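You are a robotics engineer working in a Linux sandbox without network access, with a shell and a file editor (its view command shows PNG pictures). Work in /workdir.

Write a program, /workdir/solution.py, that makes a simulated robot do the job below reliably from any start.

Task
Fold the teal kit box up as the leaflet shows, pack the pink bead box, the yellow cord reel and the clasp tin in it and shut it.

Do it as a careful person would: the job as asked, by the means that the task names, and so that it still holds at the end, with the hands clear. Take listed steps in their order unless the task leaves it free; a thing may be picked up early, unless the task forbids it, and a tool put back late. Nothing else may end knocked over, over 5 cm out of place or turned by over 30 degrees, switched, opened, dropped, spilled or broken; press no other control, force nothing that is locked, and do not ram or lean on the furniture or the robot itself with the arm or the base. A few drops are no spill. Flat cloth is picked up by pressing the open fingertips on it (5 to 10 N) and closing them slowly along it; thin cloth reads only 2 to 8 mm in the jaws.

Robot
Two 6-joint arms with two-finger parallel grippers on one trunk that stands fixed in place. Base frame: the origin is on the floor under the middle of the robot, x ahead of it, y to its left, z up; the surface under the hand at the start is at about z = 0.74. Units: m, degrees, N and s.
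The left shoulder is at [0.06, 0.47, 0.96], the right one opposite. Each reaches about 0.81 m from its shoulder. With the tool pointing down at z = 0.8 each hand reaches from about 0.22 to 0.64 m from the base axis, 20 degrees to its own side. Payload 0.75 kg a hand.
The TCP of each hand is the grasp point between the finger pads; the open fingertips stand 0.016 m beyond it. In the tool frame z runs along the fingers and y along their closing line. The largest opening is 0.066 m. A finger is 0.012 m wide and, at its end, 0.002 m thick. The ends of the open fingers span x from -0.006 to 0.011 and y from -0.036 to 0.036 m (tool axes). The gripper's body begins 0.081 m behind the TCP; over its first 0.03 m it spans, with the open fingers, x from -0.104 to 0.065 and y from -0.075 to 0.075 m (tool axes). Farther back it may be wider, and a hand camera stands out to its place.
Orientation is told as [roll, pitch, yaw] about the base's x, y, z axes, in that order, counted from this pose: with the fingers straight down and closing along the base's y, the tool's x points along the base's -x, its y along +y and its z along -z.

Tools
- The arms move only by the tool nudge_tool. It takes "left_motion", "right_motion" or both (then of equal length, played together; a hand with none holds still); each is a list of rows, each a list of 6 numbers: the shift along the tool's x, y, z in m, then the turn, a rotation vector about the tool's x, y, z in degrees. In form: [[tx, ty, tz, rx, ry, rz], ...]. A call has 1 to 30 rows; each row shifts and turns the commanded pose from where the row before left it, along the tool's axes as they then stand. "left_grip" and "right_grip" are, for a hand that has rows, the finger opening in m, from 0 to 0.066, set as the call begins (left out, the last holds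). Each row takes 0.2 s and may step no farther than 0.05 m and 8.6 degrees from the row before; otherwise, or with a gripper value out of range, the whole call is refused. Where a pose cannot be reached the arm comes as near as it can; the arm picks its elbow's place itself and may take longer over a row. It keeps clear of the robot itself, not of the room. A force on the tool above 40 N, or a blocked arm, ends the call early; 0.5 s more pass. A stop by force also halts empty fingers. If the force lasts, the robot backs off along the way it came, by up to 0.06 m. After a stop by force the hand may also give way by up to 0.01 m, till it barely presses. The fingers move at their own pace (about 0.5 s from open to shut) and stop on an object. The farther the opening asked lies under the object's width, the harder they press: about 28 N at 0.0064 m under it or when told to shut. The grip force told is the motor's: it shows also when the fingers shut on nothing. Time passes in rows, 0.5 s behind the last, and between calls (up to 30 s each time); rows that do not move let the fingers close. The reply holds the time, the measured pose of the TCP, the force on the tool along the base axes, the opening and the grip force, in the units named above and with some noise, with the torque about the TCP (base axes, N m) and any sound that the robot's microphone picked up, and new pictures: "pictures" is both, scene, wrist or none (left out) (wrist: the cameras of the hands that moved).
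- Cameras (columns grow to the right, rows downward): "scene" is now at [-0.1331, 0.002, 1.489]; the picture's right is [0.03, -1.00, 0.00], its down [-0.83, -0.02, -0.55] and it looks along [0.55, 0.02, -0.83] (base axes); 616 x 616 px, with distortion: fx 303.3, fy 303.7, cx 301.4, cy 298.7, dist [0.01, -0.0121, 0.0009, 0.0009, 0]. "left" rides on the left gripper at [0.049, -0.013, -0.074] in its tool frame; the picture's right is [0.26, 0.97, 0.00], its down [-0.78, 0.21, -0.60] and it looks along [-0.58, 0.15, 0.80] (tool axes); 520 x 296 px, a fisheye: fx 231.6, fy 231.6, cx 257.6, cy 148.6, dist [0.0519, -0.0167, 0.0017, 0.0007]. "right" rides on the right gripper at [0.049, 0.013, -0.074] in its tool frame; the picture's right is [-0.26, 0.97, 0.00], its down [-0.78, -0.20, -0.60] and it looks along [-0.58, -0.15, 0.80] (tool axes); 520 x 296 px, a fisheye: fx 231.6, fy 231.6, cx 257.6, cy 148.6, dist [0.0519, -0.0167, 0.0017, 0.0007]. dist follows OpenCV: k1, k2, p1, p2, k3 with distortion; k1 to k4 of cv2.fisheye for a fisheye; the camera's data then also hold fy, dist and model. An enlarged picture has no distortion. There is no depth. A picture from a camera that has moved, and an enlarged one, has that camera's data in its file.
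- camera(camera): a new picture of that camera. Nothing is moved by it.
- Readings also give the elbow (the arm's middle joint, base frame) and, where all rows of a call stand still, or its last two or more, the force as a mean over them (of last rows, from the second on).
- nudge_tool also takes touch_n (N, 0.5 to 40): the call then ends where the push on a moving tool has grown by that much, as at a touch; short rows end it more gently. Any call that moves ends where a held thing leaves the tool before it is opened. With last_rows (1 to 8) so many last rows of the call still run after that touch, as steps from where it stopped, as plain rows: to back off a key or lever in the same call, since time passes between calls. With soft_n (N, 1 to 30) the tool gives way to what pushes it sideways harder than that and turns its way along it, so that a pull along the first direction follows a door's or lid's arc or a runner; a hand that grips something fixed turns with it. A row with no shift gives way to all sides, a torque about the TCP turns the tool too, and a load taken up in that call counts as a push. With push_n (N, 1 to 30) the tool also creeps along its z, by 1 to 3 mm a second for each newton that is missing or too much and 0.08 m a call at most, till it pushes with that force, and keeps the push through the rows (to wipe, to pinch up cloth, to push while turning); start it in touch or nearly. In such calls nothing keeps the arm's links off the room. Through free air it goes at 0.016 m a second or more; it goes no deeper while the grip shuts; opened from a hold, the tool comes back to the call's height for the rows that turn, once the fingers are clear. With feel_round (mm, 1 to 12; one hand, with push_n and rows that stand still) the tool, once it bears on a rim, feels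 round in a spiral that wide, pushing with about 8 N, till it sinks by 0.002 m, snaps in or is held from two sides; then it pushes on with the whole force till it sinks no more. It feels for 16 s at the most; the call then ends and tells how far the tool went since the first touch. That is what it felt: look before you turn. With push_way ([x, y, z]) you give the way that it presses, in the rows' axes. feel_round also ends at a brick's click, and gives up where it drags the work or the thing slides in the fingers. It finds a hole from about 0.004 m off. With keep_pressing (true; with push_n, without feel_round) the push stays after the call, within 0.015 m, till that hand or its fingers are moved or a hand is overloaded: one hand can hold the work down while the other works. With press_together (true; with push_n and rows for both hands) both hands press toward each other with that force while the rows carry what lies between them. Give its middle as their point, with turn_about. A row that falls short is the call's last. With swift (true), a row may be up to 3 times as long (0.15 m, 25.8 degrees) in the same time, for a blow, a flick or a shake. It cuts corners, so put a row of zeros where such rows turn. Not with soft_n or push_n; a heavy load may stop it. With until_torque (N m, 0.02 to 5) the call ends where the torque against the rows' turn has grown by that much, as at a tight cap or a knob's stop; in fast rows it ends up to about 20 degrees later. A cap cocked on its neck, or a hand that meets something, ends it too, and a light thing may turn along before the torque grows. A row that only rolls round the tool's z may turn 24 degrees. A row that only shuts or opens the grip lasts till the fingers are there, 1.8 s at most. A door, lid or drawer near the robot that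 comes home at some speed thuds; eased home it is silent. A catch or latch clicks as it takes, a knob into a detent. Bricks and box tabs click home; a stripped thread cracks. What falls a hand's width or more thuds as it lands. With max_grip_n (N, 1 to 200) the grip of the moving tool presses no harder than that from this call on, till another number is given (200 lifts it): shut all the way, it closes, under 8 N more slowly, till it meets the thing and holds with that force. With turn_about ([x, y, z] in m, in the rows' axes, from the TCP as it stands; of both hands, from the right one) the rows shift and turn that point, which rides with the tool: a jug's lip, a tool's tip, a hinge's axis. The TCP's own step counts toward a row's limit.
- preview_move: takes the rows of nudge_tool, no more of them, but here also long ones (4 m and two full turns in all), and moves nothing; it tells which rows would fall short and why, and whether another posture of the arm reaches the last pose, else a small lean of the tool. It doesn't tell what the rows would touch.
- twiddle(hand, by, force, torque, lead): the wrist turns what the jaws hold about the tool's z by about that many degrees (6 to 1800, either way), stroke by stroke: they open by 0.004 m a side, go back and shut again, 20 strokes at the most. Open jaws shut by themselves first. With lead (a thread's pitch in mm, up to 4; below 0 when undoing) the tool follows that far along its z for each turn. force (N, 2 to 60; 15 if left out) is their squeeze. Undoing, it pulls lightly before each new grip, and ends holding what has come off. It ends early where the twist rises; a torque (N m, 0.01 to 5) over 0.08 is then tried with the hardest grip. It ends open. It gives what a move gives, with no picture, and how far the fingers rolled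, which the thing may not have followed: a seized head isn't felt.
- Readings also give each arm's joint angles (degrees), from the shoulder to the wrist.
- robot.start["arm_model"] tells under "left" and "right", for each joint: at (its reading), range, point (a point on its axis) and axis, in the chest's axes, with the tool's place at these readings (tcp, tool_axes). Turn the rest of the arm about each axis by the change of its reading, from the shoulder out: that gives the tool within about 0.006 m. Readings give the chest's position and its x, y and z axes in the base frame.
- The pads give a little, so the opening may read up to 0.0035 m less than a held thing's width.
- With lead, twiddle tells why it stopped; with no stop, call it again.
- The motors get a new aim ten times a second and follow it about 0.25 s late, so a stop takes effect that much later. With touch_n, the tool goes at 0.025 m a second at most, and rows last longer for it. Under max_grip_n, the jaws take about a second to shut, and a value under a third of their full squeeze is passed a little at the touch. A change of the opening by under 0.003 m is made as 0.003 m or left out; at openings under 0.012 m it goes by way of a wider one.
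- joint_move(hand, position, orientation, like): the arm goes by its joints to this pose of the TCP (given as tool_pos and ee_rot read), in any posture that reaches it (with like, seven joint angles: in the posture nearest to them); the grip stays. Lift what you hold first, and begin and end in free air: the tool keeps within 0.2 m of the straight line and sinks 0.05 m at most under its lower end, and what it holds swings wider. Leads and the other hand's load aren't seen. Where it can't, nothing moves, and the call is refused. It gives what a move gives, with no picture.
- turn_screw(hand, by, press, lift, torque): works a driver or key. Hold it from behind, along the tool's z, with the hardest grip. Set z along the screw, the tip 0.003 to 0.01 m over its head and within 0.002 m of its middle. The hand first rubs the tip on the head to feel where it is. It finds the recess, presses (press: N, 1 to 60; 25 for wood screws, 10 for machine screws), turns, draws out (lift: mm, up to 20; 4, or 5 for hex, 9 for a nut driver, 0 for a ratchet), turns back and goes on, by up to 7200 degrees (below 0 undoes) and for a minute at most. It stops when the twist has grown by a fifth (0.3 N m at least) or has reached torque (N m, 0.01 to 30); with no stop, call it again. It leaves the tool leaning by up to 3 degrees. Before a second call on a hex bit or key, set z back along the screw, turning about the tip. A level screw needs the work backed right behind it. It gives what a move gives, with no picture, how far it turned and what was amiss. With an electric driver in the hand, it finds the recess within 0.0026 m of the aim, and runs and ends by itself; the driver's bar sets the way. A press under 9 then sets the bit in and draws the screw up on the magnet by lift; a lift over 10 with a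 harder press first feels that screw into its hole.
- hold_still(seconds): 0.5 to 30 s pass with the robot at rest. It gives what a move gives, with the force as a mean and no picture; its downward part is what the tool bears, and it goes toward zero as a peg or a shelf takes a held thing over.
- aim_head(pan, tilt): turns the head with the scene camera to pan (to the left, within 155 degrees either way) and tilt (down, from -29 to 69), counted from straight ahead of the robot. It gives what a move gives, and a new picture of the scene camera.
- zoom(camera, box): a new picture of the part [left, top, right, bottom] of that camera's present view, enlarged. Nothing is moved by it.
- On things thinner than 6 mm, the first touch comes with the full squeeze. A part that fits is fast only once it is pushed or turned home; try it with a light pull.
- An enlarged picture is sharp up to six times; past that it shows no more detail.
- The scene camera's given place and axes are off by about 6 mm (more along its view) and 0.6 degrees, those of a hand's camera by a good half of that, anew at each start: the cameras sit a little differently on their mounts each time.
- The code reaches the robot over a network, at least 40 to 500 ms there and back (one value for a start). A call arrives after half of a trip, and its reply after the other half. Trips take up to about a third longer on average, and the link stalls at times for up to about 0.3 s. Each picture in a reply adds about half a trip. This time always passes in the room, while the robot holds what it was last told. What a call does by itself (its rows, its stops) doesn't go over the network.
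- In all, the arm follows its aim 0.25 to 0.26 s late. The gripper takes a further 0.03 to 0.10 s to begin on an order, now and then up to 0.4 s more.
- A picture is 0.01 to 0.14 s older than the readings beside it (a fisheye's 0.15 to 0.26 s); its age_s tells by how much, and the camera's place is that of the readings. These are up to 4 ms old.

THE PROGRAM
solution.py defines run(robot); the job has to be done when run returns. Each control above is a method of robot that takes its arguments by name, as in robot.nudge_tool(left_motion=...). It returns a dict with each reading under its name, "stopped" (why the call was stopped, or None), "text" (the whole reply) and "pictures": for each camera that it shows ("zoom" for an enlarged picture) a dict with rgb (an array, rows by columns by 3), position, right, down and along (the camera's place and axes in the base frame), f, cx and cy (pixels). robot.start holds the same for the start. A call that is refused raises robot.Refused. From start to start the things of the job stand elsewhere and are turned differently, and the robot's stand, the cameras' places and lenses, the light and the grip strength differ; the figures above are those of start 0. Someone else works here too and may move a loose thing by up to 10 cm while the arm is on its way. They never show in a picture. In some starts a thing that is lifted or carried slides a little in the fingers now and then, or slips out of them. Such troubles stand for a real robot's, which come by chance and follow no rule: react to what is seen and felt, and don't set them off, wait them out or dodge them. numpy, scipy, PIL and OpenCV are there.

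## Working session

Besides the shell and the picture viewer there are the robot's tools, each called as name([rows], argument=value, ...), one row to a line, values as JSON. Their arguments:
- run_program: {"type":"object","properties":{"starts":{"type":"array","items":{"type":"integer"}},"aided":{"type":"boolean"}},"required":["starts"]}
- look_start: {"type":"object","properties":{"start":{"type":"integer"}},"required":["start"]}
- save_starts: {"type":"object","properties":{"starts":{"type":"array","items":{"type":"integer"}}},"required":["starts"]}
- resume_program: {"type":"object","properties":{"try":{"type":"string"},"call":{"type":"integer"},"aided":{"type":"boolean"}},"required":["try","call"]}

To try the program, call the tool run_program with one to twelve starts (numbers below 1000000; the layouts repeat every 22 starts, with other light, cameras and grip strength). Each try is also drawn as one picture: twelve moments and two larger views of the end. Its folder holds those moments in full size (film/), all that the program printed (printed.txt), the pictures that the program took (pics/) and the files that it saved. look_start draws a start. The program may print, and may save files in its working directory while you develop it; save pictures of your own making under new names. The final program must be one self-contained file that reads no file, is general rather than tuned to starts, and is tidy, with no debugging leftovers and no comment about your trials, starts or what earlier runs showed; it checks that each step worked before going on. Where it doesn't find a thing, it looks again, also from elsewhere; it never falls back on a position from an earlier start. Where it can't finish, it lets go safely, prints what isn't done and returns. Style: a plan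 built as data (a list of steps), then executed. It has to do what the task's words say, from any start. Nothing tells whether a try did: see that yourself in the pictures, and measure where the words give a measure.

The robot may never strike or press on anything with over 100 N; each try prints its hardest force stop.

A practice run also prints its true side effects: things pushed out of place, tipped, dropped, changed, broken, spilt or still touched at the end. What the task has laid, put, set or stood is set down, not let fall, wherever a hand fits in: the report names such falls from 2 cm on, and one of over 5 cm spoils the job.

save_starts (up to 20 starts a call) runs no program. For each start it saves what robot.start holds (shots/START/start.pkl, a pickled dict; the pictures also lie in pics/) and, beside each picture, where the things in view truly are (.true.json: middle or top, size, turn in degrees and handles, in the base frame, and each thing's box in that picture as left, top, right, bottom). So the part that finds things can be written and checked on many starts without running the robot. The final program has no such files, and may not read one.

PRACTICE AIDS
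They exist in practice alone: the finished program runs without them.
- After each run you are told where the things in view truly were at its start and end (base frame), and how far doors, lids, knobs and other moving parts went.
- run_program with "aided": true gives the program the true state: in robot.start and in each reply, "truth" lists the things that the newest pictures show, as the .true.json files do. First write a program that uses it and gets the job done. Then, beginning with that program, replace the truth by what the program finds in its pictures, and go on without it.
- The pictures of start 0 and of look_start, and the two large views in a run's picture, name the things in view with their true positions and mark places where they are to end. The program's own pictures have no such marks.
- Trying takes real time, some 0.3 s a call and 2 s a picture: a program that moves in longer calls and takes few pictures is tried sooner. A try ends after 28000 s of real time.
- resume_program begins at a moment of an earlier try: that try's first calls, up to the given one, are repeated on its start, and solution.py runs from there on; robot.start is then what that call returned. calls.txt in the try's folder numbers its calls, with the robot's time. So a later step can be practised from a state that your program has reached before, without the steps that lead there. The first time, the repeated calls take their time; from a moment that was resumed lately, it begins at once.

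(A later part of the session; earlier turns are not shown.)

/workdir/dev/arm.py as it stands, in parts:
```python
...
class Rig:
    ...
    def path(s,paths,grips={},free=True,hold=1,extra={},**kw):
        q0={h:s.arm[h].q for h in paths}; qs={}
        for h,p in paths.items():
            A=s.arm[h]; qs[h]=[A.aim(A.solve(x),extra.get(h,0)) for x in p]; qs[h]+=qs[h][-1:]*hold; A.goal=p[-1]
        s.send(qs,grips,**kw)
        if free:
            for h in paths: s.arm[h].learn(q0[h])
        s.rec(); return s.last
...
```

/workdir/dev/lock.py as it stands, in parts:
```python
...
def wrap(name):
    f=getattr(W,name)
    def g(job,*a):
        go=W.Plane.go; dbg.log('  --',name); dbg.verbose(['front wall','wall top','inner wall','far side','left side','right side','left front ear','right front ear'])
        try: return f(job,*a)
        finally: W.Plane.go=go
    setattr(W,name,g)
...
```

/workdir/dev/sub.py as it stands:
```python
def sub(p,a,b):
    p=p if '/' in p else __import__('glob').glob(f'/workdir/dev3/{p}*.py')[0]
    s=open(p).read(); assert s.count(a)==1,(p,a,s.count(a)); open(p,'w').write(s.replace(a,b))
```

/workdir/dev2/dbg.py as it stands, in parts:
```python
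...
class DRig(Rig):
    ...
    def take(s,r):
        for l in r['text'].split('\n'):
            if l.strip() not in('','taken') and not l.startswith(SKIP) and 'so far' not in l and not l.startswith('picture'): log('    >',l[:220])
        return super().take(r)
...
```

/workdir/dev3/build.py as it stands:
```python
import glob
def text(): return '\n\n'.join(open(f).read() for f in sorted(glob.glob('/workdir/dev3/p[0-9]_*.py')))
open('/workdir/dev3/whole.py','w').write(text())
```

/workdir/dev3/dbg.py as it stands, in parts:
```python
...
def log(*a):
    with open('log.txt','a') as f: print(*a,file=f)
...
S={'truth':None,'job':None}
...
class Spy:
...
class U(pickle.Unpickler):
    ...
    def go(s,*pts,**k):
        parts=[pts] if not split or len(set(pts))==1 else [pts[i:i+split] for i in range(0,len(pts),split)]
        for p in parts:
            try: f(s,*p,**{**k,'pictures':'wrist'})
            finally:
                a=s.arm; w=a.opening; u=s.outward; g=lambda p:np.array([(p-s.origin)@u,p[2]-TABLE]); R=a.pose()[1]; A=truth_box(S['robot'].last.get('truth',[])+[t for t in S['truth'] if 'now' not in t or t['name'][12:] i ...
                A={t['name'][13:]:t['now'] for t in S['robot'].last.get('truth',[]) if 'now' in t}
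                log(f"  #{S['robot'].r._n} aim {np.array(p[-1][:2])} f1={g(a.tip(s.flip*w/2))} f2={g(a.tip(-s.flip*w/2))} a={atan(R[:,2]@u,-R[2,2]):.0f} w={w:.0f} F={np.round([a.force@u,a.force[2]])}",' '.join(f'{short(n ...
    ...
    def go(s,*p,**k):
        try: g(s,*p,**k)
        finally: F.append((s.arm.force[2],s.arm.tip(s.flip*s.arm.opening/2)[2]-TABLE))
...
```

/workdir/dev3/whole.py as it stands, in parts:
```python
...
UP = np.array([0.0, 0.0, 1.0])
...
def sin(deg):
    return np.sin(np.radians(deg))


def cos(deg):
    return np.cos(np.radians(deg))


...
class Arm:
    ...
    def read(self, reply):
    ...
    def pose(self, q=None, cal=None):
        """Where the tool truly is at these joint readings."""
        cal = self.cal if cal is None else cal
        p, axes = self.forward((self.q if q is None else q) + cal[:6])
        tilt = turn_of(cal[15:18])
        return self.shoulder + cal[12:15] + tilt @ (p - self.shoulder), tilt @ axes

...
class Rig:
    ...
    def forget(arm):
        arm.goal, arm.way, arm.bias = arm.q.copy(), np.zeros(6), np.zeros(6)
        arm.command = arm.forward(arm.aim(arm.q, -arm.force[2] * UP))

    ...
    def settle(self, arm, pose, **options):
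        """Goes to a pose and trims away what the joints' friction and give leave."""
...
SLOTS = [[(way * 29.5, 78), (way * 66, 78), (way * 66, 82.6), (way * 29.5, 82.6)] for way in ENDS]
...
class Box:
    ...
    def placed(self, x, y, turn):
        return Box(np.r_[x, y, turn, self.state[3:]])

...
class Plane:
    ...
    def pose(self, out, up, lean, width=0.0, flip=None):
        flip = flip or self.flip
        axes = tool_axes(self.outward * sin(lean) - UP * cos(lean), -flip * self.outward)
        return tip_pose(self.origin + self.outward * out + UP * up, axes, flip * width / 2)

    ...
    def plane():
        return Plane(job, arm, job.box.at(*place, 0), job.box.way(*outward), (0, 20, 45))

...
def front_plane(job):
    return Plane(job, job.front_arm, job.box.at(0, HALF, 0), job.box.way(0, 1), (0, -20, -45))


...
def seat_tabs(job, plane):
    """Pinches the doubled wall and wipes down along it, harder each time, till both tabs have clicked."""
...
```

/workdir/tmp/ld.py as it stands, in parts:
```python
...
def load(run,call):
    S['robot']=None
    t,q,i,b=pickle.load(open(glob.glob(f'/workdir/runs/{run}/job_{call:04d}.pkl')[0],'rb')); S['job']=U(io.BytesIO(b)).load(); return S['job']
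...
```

```bash
cd /workdir; cat > solution.py <<'E'
import sys,pickle,io; sys.path.insert(0,'/workdir/dev3'); sys.path.insert(0,'/workdir/dev')
import dbg, lock
from dbg import *
def test(job,plane):
    plane.go(*[(-12, 14, -3, 18)] * 3, grip=18)
    for squeeze,push in ((16,26),(24,32)):
        job.rig.settle(plane.arm, plane.pose(-12, 30, -3, 18))
        plane.go(*[(-9, 30, -3, 11)] * 4, grip=0, max_grip_n=squeeze)
        plane.go(*[(-9, 28, -3, 11)] * 3, force=-push * UP)
        plane.go(*[(-12, 24, -3, 18)] * 3, grip=18)
        if job.rig.clicks: return
    # press on the top with the flat of the inner finger
    plane.go((-22, 40, -10, 30), (-24, 52, -45, 36), grip=36, step=5, turn=5)
    for f in (10,18,26):
        plane.go(*[(-21, 44, -45, 36)]*2, force=-f*UP)
    plane.go((-24, 50, -45, 36), (-26, 30, -5, 34), step=5, turn=5)
    for width in (30, 23, 17, 11):
        plane.go((4 - width * cos(10), 18 - width * sin(10), 10, width), grip=width, step=3)
    plane.go(*[(-7, 16, 10, 11)] * 3, grip=0)
    plane.go(*[(-9, 16, -3, 11)] * 3, grip=0, turn=3)
    plane.go(*[(-9, 12, -3, 11)] * 3, force=-20 * UP, grip=0, max_grip_n=10)
def run(robot):
    rb=S['robot']=Spy(robot); S['keep']=False
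    t,q,i,b=pickle.load(open('/workdir/runs/100_start113/job_0527.pkl','rb'))
    job=S['job']=U(io.BytesIO(b)).load(); job.rig.take(robot.start)
    for a in job.arms: job.rig.forget(a)
    job.box=job.box.placed(389,52.5,0.3); S['truth']=[]
    W.test=test; lock.wrap('test'); p=W.front_plane(job)
    try: W.test(job,p)
    except Trouble as e: log(e)
E
```

```text
(no output)
```

resume_program(try="099_start113", call=567, aided=true)

```text
start 113: the program ran to its end; ended at 833 s after 27 calls; force stops 0; side effects: kb box front is still touched; kb box inner is still touched; kb box right side is still touched; picture: runs/112_start113/film.png
truly, at the start (base frame, m): teal kit box middle [0.427, 0.072, 0.741], turned 160.0 degrees; pink bead box middle [0.34, 0.351, 0.75], turned -2.0 degrees; teal kit box inside top [0.426, 0.07, 0.743], turned 160.0 degrees; yellow cord reel middle [0.49, 0.353, 0.75], turned -31.0 degrees; clasp tin middle [0.387, -0.326, 0.749], turned -109.0 degrees; teal kit box right front ear middle [0.36, 0.216, 0.741], turned to -0.0 degrees (shut 90.0, open 0.0); teal kit box inner wall middle [0.487, 0.233, 0.741], turned to -0.0 degrees (shut 90.0, open 0.0); teal kit box wall top middle [0.477, 0.206, 0.741], turned to -0.0 degrees (shut 90.0, open 0.0); teal kit box front wall middle [0.466, 0.178, 0.741], turned to -0.0 degrees (shut 90.0, open 0.0); teal kit box right lid wing middle [0.252, -0.103, 0.741], turned to 0.0 degrees (shut 90.0, open 0.0); teal kit box right back ear middle [0.282, 0.006, 0.741], turned to 0.0 degrees (shut 90.0, open 0.0); teal kit box lid middle [0.349, -0.136, 0.741], turned to 0.0 degrees (shut 90.0, open 0.0); teal kit box back wall middle [0.387, -0.035, 0.741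], turned to -0.0 degrees (shut 90.0, open 0.0); teal kit box right side middle [0.321, 0.111, 0.741], turned to 0.0 degrees (shut 90.0, open 0.0); teal kit box lid flap middle [0.313, -0.233, 0.741], turned to 0.0 degrees (shut 90.0, open 0.0); teal kit box left lid wing middle [0.444, -0.175, 0.741], turned to 0.0 degrees (shut 90.0, open 0.0)
truly, at the end (base frame, m): teal kit box middle [0.395, 0.056, 0.742], turned -179.0 degrees; pink bead box middle [0.401, 0.465, 0.75], turned 2.0 degrees; teal kit box inside top [0.395, 0.054, 0.743], turned -179.0 degrees; yellow cord reel middle [0.49, 0.353, 0.75], turned -31.0 degrees; clasp tin middle [0.499, -0.364, 0.749], turned -108.0 degrees; teal kit box front wall middle [0.393, 0.143, 0.768], turned to 90.5 degrees (shut 90.0, open 0.0); teal kit box inner wall middle [0.393, 0.136, 0.772], turned to 119.0 degrees (shut 90.0, open 0.0); teal kit box wall top middle [0.393, 0.139, 0.796], turned to 60.6 degrees (shut 90.0, open 0.0); teal kit box right back ear middle [0.339, -0.029, 0.769], turned to 88.6 degrees (shut 90.0, open 0.0); teal kit box right side middle [0.308, 0.054, 0.769], turned to 90.0 degrees (shut 90.0, open 0.0); teal kit box right front ear middle [0.336, 0.138, 0.768], turned to 90.0 degrees (shut 90.0, open 0.0); teal kit box back wall middle [0.397, -0.057, 0.742], turned to -0.6 degrees (shut 90.0, open 0.0); teal kit box left side middle [0.482, 0.058, 0.769], turned to 89.0 degrees (shut 90.0, open 0.0); teal kit box left back ear middle [0.454, -0.028, 0.769], turned to 86.1 degrees (shut 90.0, open 0.0); teal kit box right lid wing middle [0.297, -0.171, 0.742], turned to 0.6 degrees (shut 90.0, open 0.0); teal kit box lid middle [0.399, -0.165, 0.742], turned to 0.0 degrees (shut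 90.0, open 0.0)
truly, parts that move: teal kit box right front ear turns from 90 (shut) to 0 (open) degrees: -0 at the start, -0 to 95.6 on the way, 90 at the end; teal kit box inner wall turns from 90 (shut) to 0 (open) degrees: -0 at the start, -0 to 120.7 on the way, 119 at the end; teal kit box wall top turns from 90 (shut) to 0 (open) degrees: -0 at the start, -0 to 65.2 on the way, 60.6 at the end; teal kit box front wall turns from 90 (shut) to 0 (open) degrees: -0 at the start, -0 to 90.5 on the way, 90.5 at the end; teal kit box right lid wing turns from 90 (shut) to 0 (open) degrees: 0 at the start, 0 to 0.7 on the way, 0.6 at the end; teal kit box right back ear turns from 90 (shut) to 0 (open) degrees: 0 at the start, 0 to 88.6 on the way, 88.6 at the end; teal kit box lid turns from 90 (shut) to 0 (open) degrees: 0 at the start, -0.2 to 0 on the way, 0 at the end; teal kit box back wall turns from 90 (shut) to 0 (open) degrees: -0 at the start, -0.6 to 1.7 on the way, -0.6 at the end
```

```bash
cd /workdir; dev/l
```

```text
/workdir/runs/112_start113
 -- test
 #2 aim [-12 14] f1=[-8.9 3.6] a=-2 w=18 F=[-2. -3.] fw=90 wt=64 iw=115 ls=88 rs=91 rfe=90 [1.9 2. ]
 #6 aim [-9 30] f1=[-6.1 31.7] a=-3 w=8 F=[-3. 0.] fw=90 wt=61 iw=119 ls=88 rs=90 rfe=90 [2.9 2. ]
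 #7 aim [-9 28] f1=[-6. 31.] a=-3 w=8 F=[-0. 22.] fw=90 wt=61 iw=119 ls=88 rs=90 rfe=90 [2.9 1. ]
 #8 aim [-12 24] f1=[-8.4 16.5] a=-2 w=18 F=[-3. 0.] fw=90 wt=65 iw=112 ls=88 rs=90 rfe=90 [2.9 2. ]
 #12 aim [-9 30] f1=[-5.1 29.4] a=-3 w=8 F=[2. 0.] fw=90 wt=62 iw=118 ls=88 rs=90 rfe=90 [3.9 2. ]
 #13 aim [-9 28] f1=[-5.6 27.3] a=-3 w=9 F=[-0. 27.] fw=90 wt=62 iw=117 ls=88 rs=90 rfe=90 [3.9 1. ]
 #14 aim [-12 24] f1=[-6.3 8.3] a=-2 w=19 F=[-5. -2.] fw=90 wt=65 iw=113 ls=88 rs=90 rfe=90 [4.9 2. ]
 #15 aim [-24 52] f1=[-17.2 54.4] a=-44 w=36 F=[0. 3.] fw=78 wt=42 iw=73 ls=88 rs=90 rfe=89 [3.9 2. ]
 #16 aim [-21 44] f1=[-16.4 49.7] a=-44 w=37 F=[-4. 10.] fw=77 wt=42 iw=82 ls=90 rs=90 rfe=89 [3.9 1. ]
 #17 aim [-21 44] f1=[-16.5 48.5] a=-44 w=38 F=[-8. 17.] fw=78 wt=36 iw=89 ls=90 rs=90 rfe=89 [3.9 1. ]
 #18 aim [-21 44] f1=[-16. 47.6] a=-44 w=40 F=[-12. 23.] fw=80 wt=30 iw=97 ls=90 rs=90 rfe=89 [3.9 1. ]
 #19 aim [-26 30] f1=[-29.5 42. ] a=-6 w=38 F=[2. 9.] fw=81 wt=25 iw=101 ls=89 rs=92 rfe=96 [2.9 2. ]
 #20 aim [-25.5 12.8] f1=[-23.7 17.2] a=9 w=30 F=[4. 3.] fw=88 wt=51 iw=106 ls=89 rs=91 rfe=90 [2.9 2. ]
 > #21 stopped in row 3 (left hand): the held thing left the tool; 
 #22 aim [-18.7 14. ] f1=[-17.4 15.6] a=10 w=22 F=[4. 4.] fw=90 wt=53 iw=113 ls=89 rs=90 rfe=90 [1.9 1. ]
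 #23 aim [-12.7 15. ] f1=[-10.9 13.5] a=10 w=16 F=[-3. -0.] fw=90 wt=56 iw=119 ls=89 rs=90 rfe=90 [1.9 2. ]
 > #24 stopped in row 2 (left hand): the held thing left the tool; 
 #25 aim [-6.8 16.1] f1=[-6.5 17.9] a=10 w=10 F=[ 4. -2.] fw=90 wt=59 iw=121 ls=89 rs=90 rfe=90 [2.9 6. ]
 #26 aim [-7 16] f1=[-6.7 18.2] a=10 w=10 F=[4. 2.] fw=90 wt=59 iw=120 ls=89 rs=90 rfe=90 [2.9 6. ]
 #27 aim [-9 16] f1=[-7.4 14.9] a=-3 w=9 F=[-3. -4.] fw=90 wt=59 iw=120 ls=89 rs=90 rfe=90 [1.9 3. ]
 #28 aim [-9 12] f1=[-6.1 5.3] a=-3 w=9 F=[-5. 12.] fw=90 wt=60 iw=119 ls=89 rs=90 rfe=90 [3.9 1. ]
```

```bash
cd /workdir; ls; wc -l dev3/*.py; cat dev3/p6_fold.py
```

```text
dev
dev2
dev3
pics
runs
shots
solution.py
start0
tmp
     3 dev3/build.py
   130 dev3/dbg.py
   101 dev3/mock.py
   300 dev3/p1_core.py
   151 dev3/p2_card.py
   191 dev3/p3_sight.py
   109 dev3/p4_eyes.py
   248 dev3/p5_job.py
   547 dev3/p6_fold.py
   217 dev3/p7_pack.py
    43 dev3/p8_plan.py
  1820 dev3/whole.py
  3860 total
SHUT, AJAR, SPRUNG, LEANING, OPEN_WIDE = ({"back wall": wall, "lid": lid, "flap": flap} for wall, lid, flap in
                                          ((88, 93, 86), (82, 78, 80), (54, 52, 70), (49, 38, 70), (31, 0, 70)))
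# The hand's tilts, taken in turn, at which the outer fingertip catches the edge of a flat or a slightly raised panel.
FLAT_TILTS = -3, -3.6, -2.4, -4.3, -1.7, -2.7, -5, -1
SLIGHT_TILTS = 0, -1.5, -3


class Plane:
    """Poses of a hand whose fingers close across a crease.

    Each is told by the inner fingertip's place (out from the crease, up from the table),
    the hand's lean toward the box, and the opening."""

    def __init__(self, job, arm, origin, outward, leans):
        self.job, self.arm, self.origin, self.outward = job, arm, origin, outward
        self.flip = min((1, -1), key=lambda flip: strain(arm, [self.pose(0, 0, lean, 60, flip) for lean in leans]))

    def pose(self, out, up, lean, width=0.0, flip=None):
        flip = flip or self.flip
        axes = tool_axes(self.outward * sin(lean) - UP * cos(lean), -flip * self.outward)
        return tip_pose(self.origin + self.outward * out + UP * up, axes, flip * width / 2)

    def go(self, *points, **options):
        self.job.rig.move(self.arm, [self.pose(*point) for point in points], **options)

    def above(self, point):
        return self.arm.pose()[0][2] - self.pose(*point)[0][2]

    def check(self, point, complaint):
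        if self.above(point) > 8:
            raise Trouble(complaint)


def along(*legs):
    """The end of a chain of (length, angle) legs that starts at a crease, out from it and up from the table."""
    return np.array([0, THICK / 2]) + sum(length * np.array([cos(angle), sin(angle)]) for length, angle in legs)


def on_inner_wall(wall, top, inner, reach, off=1.5):
    return along((WALL, wall), (TOP, wall + top), (reach, wall + top + inner), (off, wall + top + inner - 90))


def on_lid(wall, lid, reach, off=1.5):
    return along((SIDE, wall), (reach, wall + lid), (off, wall + lid - 90))


def on_flap(lid, flap, reach, off):
    return along((SIDE, 90), (LID, 90 - lid), (reach, 90 - lid - flap), (off, 180 - lid - flap))


def planted_at(length, angle):
    """Where the inner fingertip stands so that the outer one just clears a panel's edge."""
    return np.clip(length * cos(angle) + 1.5 * sin(angle) + 5 - OPEN, -length, -4)


def stroke_legs(length, angle, start, lean, peak):
    """The legs of one stroke at a crease: (lean, opening) pairs, how far to squeeze past them, and how hard."""
    planted, depth = planted_at(length, angle), max(0, length * sin(angle) - 3)
    last_depth = min(depth, length + planted * sin(lean) - 2.5)

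    def width(now):
        sunk = depth + (last_depth - depth) * now / lean
        rise = -planted * sin(now) + 1.5 * cos(now) + sunk
        return np.sqrt(max(length**2 - rise**2, 0)) - planted * cos(now) - 1.5 * sin(now) - 0.12 * sunk

    if angle < 31:
        leans = np.linspace(start, lean, int((lean - start) / (3.5 if angle < 18 else 4.7)) + 1)[1:]
        closing = [(start, opening) for opening in np.linspace(OPEN, width(0) - 2, 4)]
        return [(closing + [(now, width(now) - 2) for now in leans], 5 if angle < 18 else 7, 7)]
    legs = [([(now, width(now)) for now in lean * np.linspace(first, last, 5)[1:]], 2, 10)
            for first, last in ((0, 0.4), (0.4, 0.75), (0.75, 1))]
    left = 180 - (peak if angle > 58 else 90 + lean)
    final = (1.5 - 1.5 * cos(left) - planted * sin(left)) / sin(lean + left)
    openings = np.linspace(width(lean), final, int(max(width(lean) - final, 0) / 11) + 2)
    return legs + [([(lean, (wide + narrow) / 2), (lean, narrow)], 1, 30 if angle > 58 else 12)
                   for wide, narrow in zip(openings, openings[1:])]


def stroke(job, plane, length, angle, start, lean, peak, homing):
    """One fingertip holds the card down while the other levers the panel over; the panel springs part way back."""
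    arm, planted, push = plane.arm, planted_at(length, angle), 19 if angle < 31 else 17
    job.rig.settle(arm, plane.pose(planted, 10, start, OPEN), grip=OPEN)
    plane.go((planted, THICK, start, OPEN), step=3, rest=0)
    plane.go((planted, THICK, start, OPEN), force=-push * UP, rest=0)
    plane.origin = plane.origin + UP * np.clip(arm.tip(plane.flip * OPEN / 2)[2] - TABLE - THICK, -5, 0)
    if np.linalg.norm(homing) > 6:
        homing = homing * min(1, 20 / np.linalg.norm(homing))
        plane.origin = plane.origin + np.r_[homing, 0]
        job.box = job.box.placed(*(job.box.middle[:2] + homing), job.box.turn)
        plane.go((planted, THICK, start, OPEN), force=-push * UP, step=6, rest=0)
    for points, squeeze, hardest in stroke_legs(length, angle, start, lean, peak):
        down = -UP @ plane.pose(0, 0, points[len(points) // 2][0])[1]
        plane.go(*[(planted, THICK, *point) for point in points], force=-push * UP, rest=0, push_n=push,
                 push_way=down.tolist(), grip=points[-1][1] - squeeze, max_grip_n=hardest)
        if arm.opening > points[-1][1] + 6:
            break
    hold = 8 if angle < 18 else 13
    light, first = push + hold - max(hold, arm.force[2]), min(OPEN, arm.opening + 4)
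    if arm.force[2] > 23:
        plane.go((planted, THICK, lean, arm.opening), force=-(light + 4) * UP, rest=0)
    for opening in np.linspace(first, OPEN, int((72 - first) / 7.5) + 1):
        with contextlib.suppress(Trouble):  # the bend is made by now; a stop on force only eases the hand off
            plane.go((planted, THICK, lean, opening), force=-light * UP, grip=opening, rest=0)
        light -= 0.6 * np.clip(arm.force[2] + 2 - hold, -3, 8)
    clear = max(25, length * sin(min(90, angle + 30)) + 15)
    plane.go((planted, 12, lean, OPEN), (planted, clear, lean, OPEN), grip=OPEN, rest=0)


def crease(job, panel, role, place, length, enough, peak=160, first_lean=23):
    """Bends a panel, stroke by stroke, till it rests at `enough` degrees or more."""
    arm, outward = getattr(job, role), PANELS[panel][2]
    too_steep, slight_tilts = -90, itertools.cycle(SLIGHT_TILTS)
    flat_tilts = (tilt for tilt in itertools.cycle(FLAT_TILTS) if tilt > too_steep)
    job.park(*(other for other in job.arms if other is not arm))
    job.look()

    def plane():
        return Plane(job, arm, job.box.at(*place, 0), job.box.way(*outward), (0, 20, 45))

    def look_from_above(highest):
        job.rig.travel(arm, plane().pose(planted_at(length, job.box[panel]), 75, 0, OPEN))
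        job.look({panel: (0, min(highest, 100))}, arm)

    def bent():
        """The panel's angle; small ones are hard to see, so they count from how it looked when it was flat."""
        return max(0, job.box[panel] - job.flat.get(panel, 0) * max(0, 1 - job.box[panel] / 40))

    for count in range(12):
        if bent() >= enough:
            return
        if bent() > enough - 4:
            enough -= 1
        if job.lay(outward[0], 2.5 if count else 1) or not count:
            job.hover(arm, plane().pose(planted_at(length, bent()), 75, 0, OPEN))
            look_from_above(bent() + 55 if panel in job.flat else 12)
            job.flat.setdefault(panel, job.box[panel])
        angle, before = bent(), job.box.middle
        tilt = next(flat_tilts) if angle < 2.5 else next(slight_tilts) if angle < 5.5 else 0
        lean = first_lean if angle < 3.5 else 42 if angle <= 58 else 38
        homing = (job.home(outward[0]) - job.box.state[:3])[:2] * (angle >= 5.5)
        stroke(job, plane(), length, angle, tilt, lean, peak, homing)
        look_from_above(angle + 55)
        if (before - job.box.middle) @ job.box.way(*outward) > 5:
            too_steep = min(tilt, -2.5)  # the outer finger bore the push, so the card slid under the inner one
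    raise Trouble(f"the {panel} springs back to {job.box[panel]:.0f} degrees")


def press_side(job, arm, peak):
    """Pushes the far side over with a closed finger, well toward the floor, and lets it come back."""
    box = job.box
    axes = min((tool_axes(-UP, box.way(flip, 0)) for flip in (1, -1)), key=lambda axes: axes[:, 0] @ box.way(0, 1))

    def pose(angle, off=2.0):
        out, up = along((44, angle), (off, angle - 90))
        return tip_pose(box.at(HALF + out, 55, up), axes)

    onward = box.way(-sin(peak), 0, cos(peak))
    job.approach(arm, pose(box["far side"], 18), 0)
    job.rig.move(arm, [pose(angle) for angle in np.linspace(box["far side"], peak, 7)], step=8, rest=0)
    for push in range(3, 28, 3):
        job.rig.move(arm, [pose(peak)], force=push * onward)
        if (pose(peak)[0] - arm.pose()[0]) @ onward < 0.7:
            break
    job.rig.move(arm, [pose(angle, off) for angle, off in ((145, 2), (130, 4), (110, 8), (90, 14), (85, 20))], step=10)
    job.rise(arm)


def set_far_side(job):
    """Over-bends the far side till it stands upright by itself, so that its ear will lie low under the wall's top."""
    job.look()
    job.lay(1, 1.5)
    job.park(job.front_arm)
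    job.hold(job.back_arm, -110, 25)
    job.look()
    for peak in (152.5, 155, 158):
        if job.box["far side"] < 87:
            press_side(job, job.front_arm, peak)
            job.box = job.box.folded({"far front ear": -18, "far back ear": -18})
            job.look({"far side": (60, 100)}, job.front_arm)
    job.park(*job.arms)
    job.look({"far back ear": (-45, 0)})
    if job.box["far side"] < 82:
        raise Trouble("the far side does not stay up")


def fold_ear(job, arm, ear):
    """Sweeps an ear round, low down, then squeezes it flat against its side so that it stays in."""
    box, (side, _, (_, end), _) = job.box, PANELS[ear]
    way, slope = PANELS[side][2][0], box[side]
    high = 51 * sin(slope) - 12.5
    root, inset = HALF + (high - 1.5) * cos(slope) / sin(slope), (high - 14) * cos(slope) / sin(slope)

    def flipped(flip, inward, outward, up, width, yaw=0):
        frame = box.axes @ rz(-way * end * yaw)
        axes = tool_axes(frame @ [0, -end * sin(30), -cos(30)], frame @ [-way * flip, 0, 0])
        return tip_pose(box.at(way * (root - inward), end * (83.2 + outward), up), axes, flip * width / 2)

    best = min((1, -1), key=lambda flip: strain(arm, [flipped(flip, 0, 38, high, 66), flipped(flip, 38, -38, high, 66)]))
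    pose = functools.partial(flipped, best)

    def low(angle, behind=0):
        behind += np.interp(angle, [0, 50, 90], [1, 6, 7])
        reach, yaw = np.interp(angle, [0, 90], [47, 38]), np.interp(angle, [30, 90], [0, 20])
        return pose(reach * sin(angle) - behind * cos(angle) + 30 * cos(yaw) + inset,
                    reach * cos(angle) + behind * sin(angle) + 30 * sin(yaw), 14, 30, yaw)

    def upper(angle, behind):
        return pose(38 * sin(angle) - behind * cos(angle), 38 * cos(angle) + behind * sin(angle), high, 54)

    first = min(box[ear], 80)
    job.approach(arm, low(first, 15 + inset), 30)
    job.rig.move(arm, [low(angle) for angle in np.linspace(first, 100, 6)], step=9, rest=0)
    job.rig.move(arm, [pose(50, 11, high - 12, 30, 14), pose(40, 8, high, 30)], step=9, rest=0)
    job.rig.move(arm, [upper(90, 7), upper(90, 7), upper(105, 6), upper(120, 5)], step=8, grip=54, rest=0)
    for width, outward in ((40, -20), (26, -30), (15, -36)):
        job.rig.move(arm, [pose(width - 1.5, outward, high, width)], grip=width, step=6)
    for width, outward in ((28, -27), (41, -14), (54, 4)):
        job.rig.move(arm, [pose(width - 1.5, outward, high, width)], grip=width, step=8, rest=0)
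    job.rig.move(arm, [pose(46, 8, high, 54), pose(46, 8, 100, 54)])


def fold_ears(job, end, role, holder, y, lean):
    """Folds both ears at one end of the box in, while the other hand holds the box down at `y`."""
    arm, ears = getattr(job, role), [f"{side} {end} ear" for side in ENDS.values()]
    for ear in ears:
        job.look({ear: (-45, 100)})
    job.lay(0, 1.5)
    job.park(arm)
    job.hold(getattr(job, holder), y, lean)
    job.look()
    for ear in ears * 2:
        if job.box[ear] < 78:
            fold_ear(job, arm, ear)
            job.box = job.box.folded({ear: 88})
            job.look({PANELS[ear][0]: (30, 93)}, arm)
            job.look({ear: (-24, 100)}, arm)
    job.park(arm, getattr(job, holder))
    if min(job.box[ear] for ear in ears) < 78:
        raise Trouble(f"a {end} ear does not stay in")


def brace(job, arm):
    """Grips the near side and holds it upright, as a stop for the front wall."""
    box = job.box
    axes = max((tool_axes(box.way(0, sin(25), -cos(25)), box.way(way, 0)) for way in (1, -1)),
               key=lambda axes: axes[:, 0] @ box.way(0, 1))
    slope = box["near side"]
    leaning, upright = (tip_pose(box.at(-x, -42, 36), axes) for x in (HALF + 36 * cos(slope) / sin(slope), HALF - 3))
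    job.approach(arm, leaning, 30)
    job.rig.move(arm, [leaning] * 3, grip=0)
    job.rig.move(arm, [leaning], force=-14 * UP, rest=0)
    job.rig.move(arm, [upright], step=4, force=-14 * UP)
    job.look({"near side": (84, 96)})


def front_plane(job):
    return Plane(job, job.front_arm, job.box.at(0, HALF, 0), job.box.way(0, 1), (0, -20, -45))


def lift_front(job):
    """Swings the front wall up from under the inner wall's edge, and lets it spring back half way."""
    plane = front_plane(job)
    up = (12, 8, 14), (22, 13, 24), (36, 16, 28), (50, 19, 31), (64, 21, 33), (77, 23, 35), (89, 25, 37)
    back = (76, 20, 32), (62, 15, 25), (48, 10, 18), (36, 4, 10)
    job.approach(plane.arm, plane.pose(122, 14, -38), 0)
    plane.go((120, 4, -38), step=4)
    plane.go((107, 5, -38), *[(*on_inner_wall(*angles, 43), -38) for angles in up], step=9)
    plane.go(*[(*on_inner_wall(*angles, 43), -38) for angles in back], step=12)
    job.box = job.box.folded({"wall top": 8})
    job.look({"front wall": (0, 60), "inner wall": (9, 24)}, plane.arm)
    if job.box["front wall"] < 30:
        raise Trouble("the front wall did not come up")


def bend_wall_top(plane, now):
    """Presses on the inner wall close to its crease, so that it is the wall's top that bends."""
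    for top, inner, reach in ((45, 28, 11), (70, 30, 12), (88, 34, 14)):
        angles = np.maximum(now, (91, top, inner))
        out, up = on_inner_wall(*angles, reach)
        push = 8 * (UP * cos(angles.sum()) - plane.outward * sin(angles.sum()))
        plane.go((out, up, -38, 30), step=3, force=push)
    for slack in (4, 7):  # a wall that is driven in too hard jams the ears under its top
        if plane.above((out, up, -38, 30)) < 6:
            break
        plane.go((out + 4 + slack, up + 9, -38, 30), step=3)
        plane.go((out + slack, up, -38, 30), step=3, force=push)


def seat_tabs(job, plane):
    """Pinches the doubled wall and wipes down along it, harder each time, till both tabs have clicked."""
    plane.go(*[(-7, 16, 10, 11)] * 3, grip=0)
    for squeeze, push in ((10, 20), (18, 30), (24, 36)):
        plane.go(*[(-9, 16, -3, 11)] * 3, grip=0, turn=3)
        plane.go(*[(-9, 12, -3, 11)] * 3, force=-push * UP, grip=0, max_grip_n=squeeze)
        if job.rig.clicks >= len(SLOTS):
            break
        plane.go(*[(-11, 20, -3, 15)] * 2, grip=15)
    plane.go(*[(-14, 16, 0, 21)] * 2, grip=21)
    plane.go((-36, 14, 0, OPEN), (-36, 100, 0, OPEN), grip=OPEN)


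def lock_front(job):
    """Stands the front wall up, rolls the inner wall over the ears and pushes its tabs home."""
    plane, now = front_plane(job), [job.box[name] for name in ("front wall", "wall top", "inner wall")]
    ready = plane.pose(*on_inner_wall(*now, 11, 22), -38, 30)
    if np.linalg.norm(plane.arm.pose()[0] - ready[0]) > 80:
        job.hover(plane.arm, ready)
    job.rig.settle(plane.arm, ready, grip=30)
    standing = [np.maximum(now, angles) for angles in (now, (60, 13, 18), (75, 15, 19), (91, 22, 24))]
    plane.go(*[(*on_inner_wall(*angles, 11), -38, 30) for angles in standing], step=7)
    bend_wall_top(plane, now)
    for top, inner, reach, lean, outer in ((80, 48, 24, -22, 8), (84, 52, 34, -6, 4), (88, 54, 42, 10, 5)):
        out, up = on_inner_wall(90, top, inner, reach)
        width = (outer - out) / cos(lean)
        plane.go((out, up, lean, width), grip=width, step=4, turn=4)
    for width in (30, 23, 17, 11):
        plane.go((4 - width * cos(10), 18 - width * sin(10), 10, width), grip=width, step=3)
    seat_tabs(job, plane)


def press_front(job, force):
    """Bears down on the front wall with the flat of a finger; its point could lodge in a crease there."""
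    job.press(job.front_arm, front_plane(job).pose(-18, 54, -58), force, 0)


def roll_front(job):
    """Makes the double front wall, and checks by sight and by their clicks that its tabs have taken."""
    if job.box["inner wall"] < 80:
        job.lay(0, 1.5)
        job.park(job.front_arm)
        brace(job, job.back_arm)
        if job.box["front wall"] < 30:
            lift_front(job)
        lock_front(job)
        job.rig.move(job.back_arm, [job.back_arm.pose(job.back_arm.goal)] * 3, grip=25, force=-8 * UP)
        job.park(*job.arms)
    upright = {f"{end} {part}": 90 for end in ENDS.values() for part in ("side", "front ear")}
    job.box = job.box.folded({**upright, "wall top": 90, "inner wall": 90})
    job.look({"front wall": (39, 93)})
    if job.box["front wall"] < 82:
        job.box = job.box.folded({"wall top": 52, "inner wall": 40})
        job.look({"far side": (75, 90), "near side": (75, 90)})
        job.look({"front wall": (30, 75), "inner wall": (9, 70)})
        raise Trouble("the inner wall's tabs did not take")
    job.box = job.box.folded({"front wall": 90})
    for force in (16, 24):
        if job.rig.clicks < len(SLOTS):
            press_front(job, force)
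            job.park(job.front_arm)


def lid_plane(job):
    return Plane(job, job.back_arm, job.box.at(0, -HALF, 0), job.box.way(0, -1), (0, -20, -48))


def nudge_ear(job, way):
    """Pushes a back ear off the back wall, which it would keep from rising."""
    plane = Plane(job, job.back_arm, job.box.at(42 * way, -HALF, 0), job.box.way(0, -1), (0, -30))
    job.approach(plane.arm, plane.pose(38, 20, -30), 0)
    plane.go((-26, 20, -30), (38, 20, -30), step=10)


def lift_by_wing(job):
    """Lifts the lid by its near wing till the back wall's crease leaves room for a finger under it."""
    arm, box = job.back_arm, job.box
    origin, outward = box.at(-82 - 26 * cos(box["near wing"]), -HALF, 0), box.way(0, -1)

    def flipped(flip, angle, up=0):
        out, high = on_lid(0.9 * angle, 0.1 * angle, 64, -26)
        lean = 0.4 * angle - 10
        axes = tool_axes(outward * sin(lean) - UP * cos(lean), box.way(flip, 0))
        return tip_pose(origin + outward * out + UP * (high + up), axes)

    pose = functools.partial(flipped, min((1, -1), key=lambda flip: strain(arm, [flipped(flip, 0), flipped(flip, 50)])))
    job.approach(arm, pose(0), 26)
    job.rig.move(arm, [pose(0)] * 4, grip=0, max_grip_n=10)
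    job.rig.move(arm, [pose(angle) for angle in (5, 10, 25, 30, 47, 52)], step=8)
    job.rig.move(arm, [pose(angle) for angle in (40, 30, 22)], step=10)
    job.rig.move(arm, [pose(22)] * 3, grip=26)
    job.rig.move(arm, [pose(22, 50)])
    job.look({"back wall": (0, 24)}, arm)


def sweep_reach(angle):
    return np.interp(angle, [20, 70, 102], [151, 146, 122])


def stand_lid_up(job, plane, width):
    """Goes under the lid with a finger and swings it up till the back wall stands."""
    wall, lid = job.box["back wall"], job.box["lid"]
    job.approach(plane.arm, plane.pose(*on_lid(wall, lid, 188, 22), -48, width), width)
    plane.go((*on_lid(wall, lid, 152, 22), -48, width))
    bent = max(lid, 0) + 8
    plane.go(*[(*on_lid(angle, bent, sweep_reach(angle + bent)), -48, width) for angle in np.linspace(wall - 3, 92, 9)],
             step=15)


def raise_back(job):
    """Bends the back wall's crease, so that the open lid stays well off the table."""
    job.look({"back wall": (0, 45)})
    if job.box["back wall"] > 22:
        return
    job.lay(0, 2)
    job.park(job.back_arm)
    job.hold(job.front_arm, 10, 25)
    for way, side in ENDS.items():
        job.look({f"{side} back ear": (54, 100)})
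        if job.box[f"{side} back ear"] < 83:
            nudge_ear(job, way)
            job.box = job.box.folded({f"{side} back ear": 88})
            job.park(job.back_arm)
    for _ in range(2):
        if job.box["back wall"] < 8:
            lift_by_wing(job)
    if job.box["back wall"] < 8:
        raise Trouble("the lid does not stay off the table")
    plane = lid_plane(job)
    stand_lid_up(job, plane, 0)
    plane.go(*[(*on_lid(angle, 0, sweep_reach(angle)), -48) for angle in (85, 75, 65, 55, 45, 35, 22)])
    plane.go((*on_lid(22, 0, 190), -48))
    job.box = job.box.folded({"back wall": 33})
    job.park(*job.arms)
    job.look({"back wall": (0, 45)})
    if job.box["back wall"] <= 22:
        raise Trouble("the back wall did not come up")


def find_lid(job):
    """Looks for the box with its lid in any state; tells whether it lies so low that the sides' top edges show."""
    job.foldings = [SHUT, AJAR, SPRUNG, LEANING, OPEN_WIDE]
    view = job.find_box(16)
    if job.box["lid"] < AJAR["lid"]:
        job.look({"back wall": (24, 66), "lid": (0, 66)})
        return False
    return min(shown(job.box.folded(SHUT), view, f"{end} side") for end in ENDS.values()) > 0.65


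def fork(angle):
    """One fingertip on the lid and the other behind the back wall."""
    out, up = on_lid(90, angle, 50)
    return out, up, -np.degrees(np.arccos((1 - out) / 62)), 62


def flap_plane(job):
    return Plane(job, job.front_arm, job.box.at(0, -HALF, 0), job.box.way(0, 1), (0, -20, -45))


def bring_lid_over(job):
    """With the box held by its front wall, swings the lid over till its wings are inside."""
    press_front(job, 16)
    job.look()
    front, back = flap_plane(job), lid_plane(job)
    if job.box["lid"] < 25:
        stand_lid_up(job, back, 62)
        back.go(*[(*on_lid(90, angle, 36 / sin(angle)), -48, 62) for angle in (20, 26, 34, 46)], step=8)
    else:
        job.approach(back.arm, back.pose(130, 84, -48, 62), 62)
        back.go((-32, 84, -48, 62), step=8)
    for angle in (52, 57, 60):
        job.rig.settle(back.arm, back.pose(*fork(angle)), step=6)
    front.go((157, 65, -58), (190, 72, -52), (221, 72, -45), step=12)


def follow_lid(job):
    """Measures the half shut lid; tells how far the box has slid forward under it."""
    box = job.box.folded({"back wall": 90, "lid": 60})
    view = job.eyes.scene(np.vstack(box.outlines()), 16)

    def setting(numbers):
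        return box.placed(*box.at(*numbers[:2], 0)[:2], box.turn + numbers[2]).folded({"lid": numbers[3]}), [view.pose]

    trials = itertools.product([0], range(-8, 17, 2), [0], np.arange(45, 72, 1.5))
    rough = max(trials, key=lambda numbers: agreement(setting(numbers)[0], [view], None))
    numbers, fits = align([view], setting, rough, np.array([5, 3, 2, 4.0]), (6, 3, 2))
    if fits[0] < 0.38 or numbers[3] < 49:
        raise Trouble("the lid does not come over")
    job.box = setting(numbers)[0]
    return numbers[1]


def tuck_flap(job):
    """One hand lowers the lid and backs its hinge while the other steers the flap in; tells whether it went in."""
    slid = follow_lid(job)
    front, back, lid, flap = flap_plane(job), lid_plane(job), job.box["lid"], job.box["flap"]
    lag = np.clip(60 - lid - 0.6 * slid, -4, 4)
    front.go((*on_flap(lid, flap, 26, 20), -45))
    front.go(*[(*on_flap(lid, angle, 26, 3), -45) for angle in np.linspace(flap, 119, 4)], step=5, force=-3 * front.outward)
    for angle in np.linspace(lid, 79, 7)[1:]:
        back.go(fork(angle + lag), force=-4 * UP - 3 * back.outward)
        front.go((*on_flap(angle, 120, 26, 3), -45), step=5, force=-4 * front.outward - UP)
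    job.rig.settle(back.arm, back.pose(*fork(83 + lag)), force=-5 * UP)
    front.go((186, 72, -45), (221, 72, -45), step=12)
    beyond_wall = np.array([job.box.at(x, HALF + 15, SIDE) for x in range(-60, 61, 6)])
    view = job.eyes.scene(beyond_wall, 20)
    if (View.sample(view.teal, view.pixels(beyond_wall)[None]) > 20).mean() < 0.3:
        return True
    job.rig.settle(back.arm, back.pose(*fork(60)), step=4)
    return False


def take_lid_over(job):
    """The front hand takes over holding the lid down, and the back hand lets go."""
    front = flap_plane(job)
    front.go((188, 114, -45), (148, 114, -45), (148, 92, -45), step=12)
    for height in (80, 66):
        front.go((148, height, -45), step=4, force=-2 * UP)
        front.check((148, height, -45), "the lid catches on a wall")
    out, up, lean, width = fork(79)
    lid_plane(job).go((out + 25, up + 26, lean, width), step=8)


def press_lid(job):
    front = flap_plane(job)
    for height in (66, 58, 53):
        front.go((148, height, -45), step=4, force=-3 * UP)
    front.check((148, 51, -45), "the lid does not go down")
    front.go((148, 75, -45), step=12)


def leave_lid(job):
    """Draws each hand back to its own side, where the lid cannot catch on it if it springs open."""
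    for plane, point in ((flap_plane(job), (230, 120, -45)), (lid_plane(job), (205, 100, -48, 62))):
        if at_work(plane.arm):
            with contextlib.suppress(Trouble):
                plane.go(point, step=15)
    job.box = job.box.folded(SPRUNG)
    job.park(job.back_arm, job.front_arm)


def shut(job):
    """Shuts the lid with its wings and its flap inside the walls, and checks that it stays so with the hands clear."""
    if find_lid(job):
        return
    try:
        if job.box["lid"] < AJAR["lid"]:
            bring_lid_over(job)
            if not any(tuck_flap(job) for _ in range(3)):
                raise Trouble("the flap does not go in")
            take_lid_over(job)
        else:
            job.approach(job.front_arm, flap_plane(job).pose(148, 125, -45), 0)
        press_lid(job)
    finally:
        leave_lid(job)
    job.rig.wait(3)
    if not find_lid(job):
        raise Trouble("the lid does not stay down between the sides")
```

```bash
cd /workdir; cat > /tmp/ed.py <<'EOF'
import sys
sys.path.insert(0,'dev')
from sub import sub
sub('p6', '''def seat_tabs(job, plane):
    """Pinches the doubled wall and wipes down along it, harder each time, till both tabs have clicked."""
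    plane.go(*[(-7, 16, 10, 11)] * 3, grip=0)
    for squeeze, push in ((10, 20), (18, 30), (24, 36)):
        plane.go(*[(-9, 16, -3, 11)] * 3, grip=0, turn=3)
        plane.go(*[(-9, 12, -3, 11)] * 3, force=-push * UP, grip=0, max_grip_n=squeeze)
        if job.rig.clicks >= len(SLOTS):
            break
        plane.go(*[(-11, 20, -3, 15)] * 2, grip=15)
''', '''def seat_tabs(plane):
    """Pinches the doubled wall and wipes down along it, which pushes the tabs into their slots."""
    plane.go(*[(-7, 16, 10, 11)] * 3, grip=0)
    plane.go(*[(-9, 16, -3, 11)] * 3, grip=0, turn=3)
    plane.go(*[(-9, 12, -3, 11)] * 3, force=-20 * UP, grip=0, max_grip_n=10)
''')
sub('p6', "    seat_tabs(job, plane)\n", "    seat_tabs(plane)\n")
EOF
python3 /tmp/ed.py; python3 dev3/build.py; diff dev/final_099.py dev3/whole.py; cp dev3/whole.py solution.py; python3 -c "import ast;ast.parse(open('solution.py').read())"; python3 -m pyflakes solution.py 2>&1 | head
```

```text
1034a1035,1037
>     def above(self, point):
>         return self.arm.pose()[0][2] - self.pose(*point)[0][2]
> 
1036c1039
<         if self.arm.pose()[0][2] > self.pose(*point)[0][2] + 8:
---
>         if self.above(point) > 8:
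1280a1284,1306
> def bend_wall_top(plane, now):
>     """Presses on the inner wall close to its crease, so that it is the wall's top that bends."""
>     for top, inner, reach in ((45, 28, 11), (70, 30, 12), (88, 34, 14)):
>         angles = np.maximum(now, (91, top, inner))
>         out, up = on_inner_wall(*angles, reach)
>         push = 8 * (UP * cos(angles.sum()) - plane.outward * sin(angles.sum()))
>         plane.go((out, up, -38, 30), step=3, force=push)
>     for slack in (4, 7):  # a wall that is driven in too hard jams the ears under its top
>         if plane.above((out, up, -38, 30)) < 6:
>             break
>         plane.go((out + 4 + slack, up + 9, -38, 30), step=3)
>         plane.go((out + slack, up, -38, 30), step=3, force=push)
> 
> 
> def seat_tabs(plane):
>     """Pinches the doubled wall and wipes down along it, which pushes the tabs into their slots."""
>     plane.go(*[(-7, 16, 10, 11)] * 3, grip=0)
>     plane.go(*[(-9, 16, -3, 11)] * 3, grip=0, turn=3)
>     plane.go(*[(-9, 12, -3, 11)] * 3, force=-20 * UP, grip=0, max_grip_n=10)
>     plane.go(*[(-14, 16, 0, 21)] * 2, grip=21)
>     plane.go((-36, 14, 0, OPEN), (-36, 100, 0, OPEN), grip=OPEN)
> 
> 
1290,1293c1316
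<     for top, inner, reach in ((45, 28, 11), (70, 30, 12), (88, 34, 14)):
<         angles = np.maximum(now, (91, top, inner))
<         push = 8 * (UP * cos(angles.sum()) - plane.outward * sin(angles.sum()))
<         plane.go((*on_inner_wall(*angles, reach), -38, 30), step=3, force=push)
---
>     bend_wall_top(plane, now)
1300,1304c1323
<     plane.go(*[(-7, 16, 10, 11)] * 3, grip=0)
<     plane.go(*[(-9, 16, -3, 11)] * 3, grip=0, turn=3)
<     plane.go(*[(-9, 12, -3, 11)] * 3, force=-20 * UP, grip=0, max_grip_n=10)
<     plane.go(*[(-14, 16, 0, 21)] * 2, grip=21)
<     plane.go((-36, 14, 0, OPEN), (-36, 100, 0, OPEN), grip=OPEN)
---
>     seat_tabs(plane)
python3.13: No module named pyflakes
```

```bash
cd /workdir; cp dev3/whole.py dev/final_113.py
```

```text
(no output)
```

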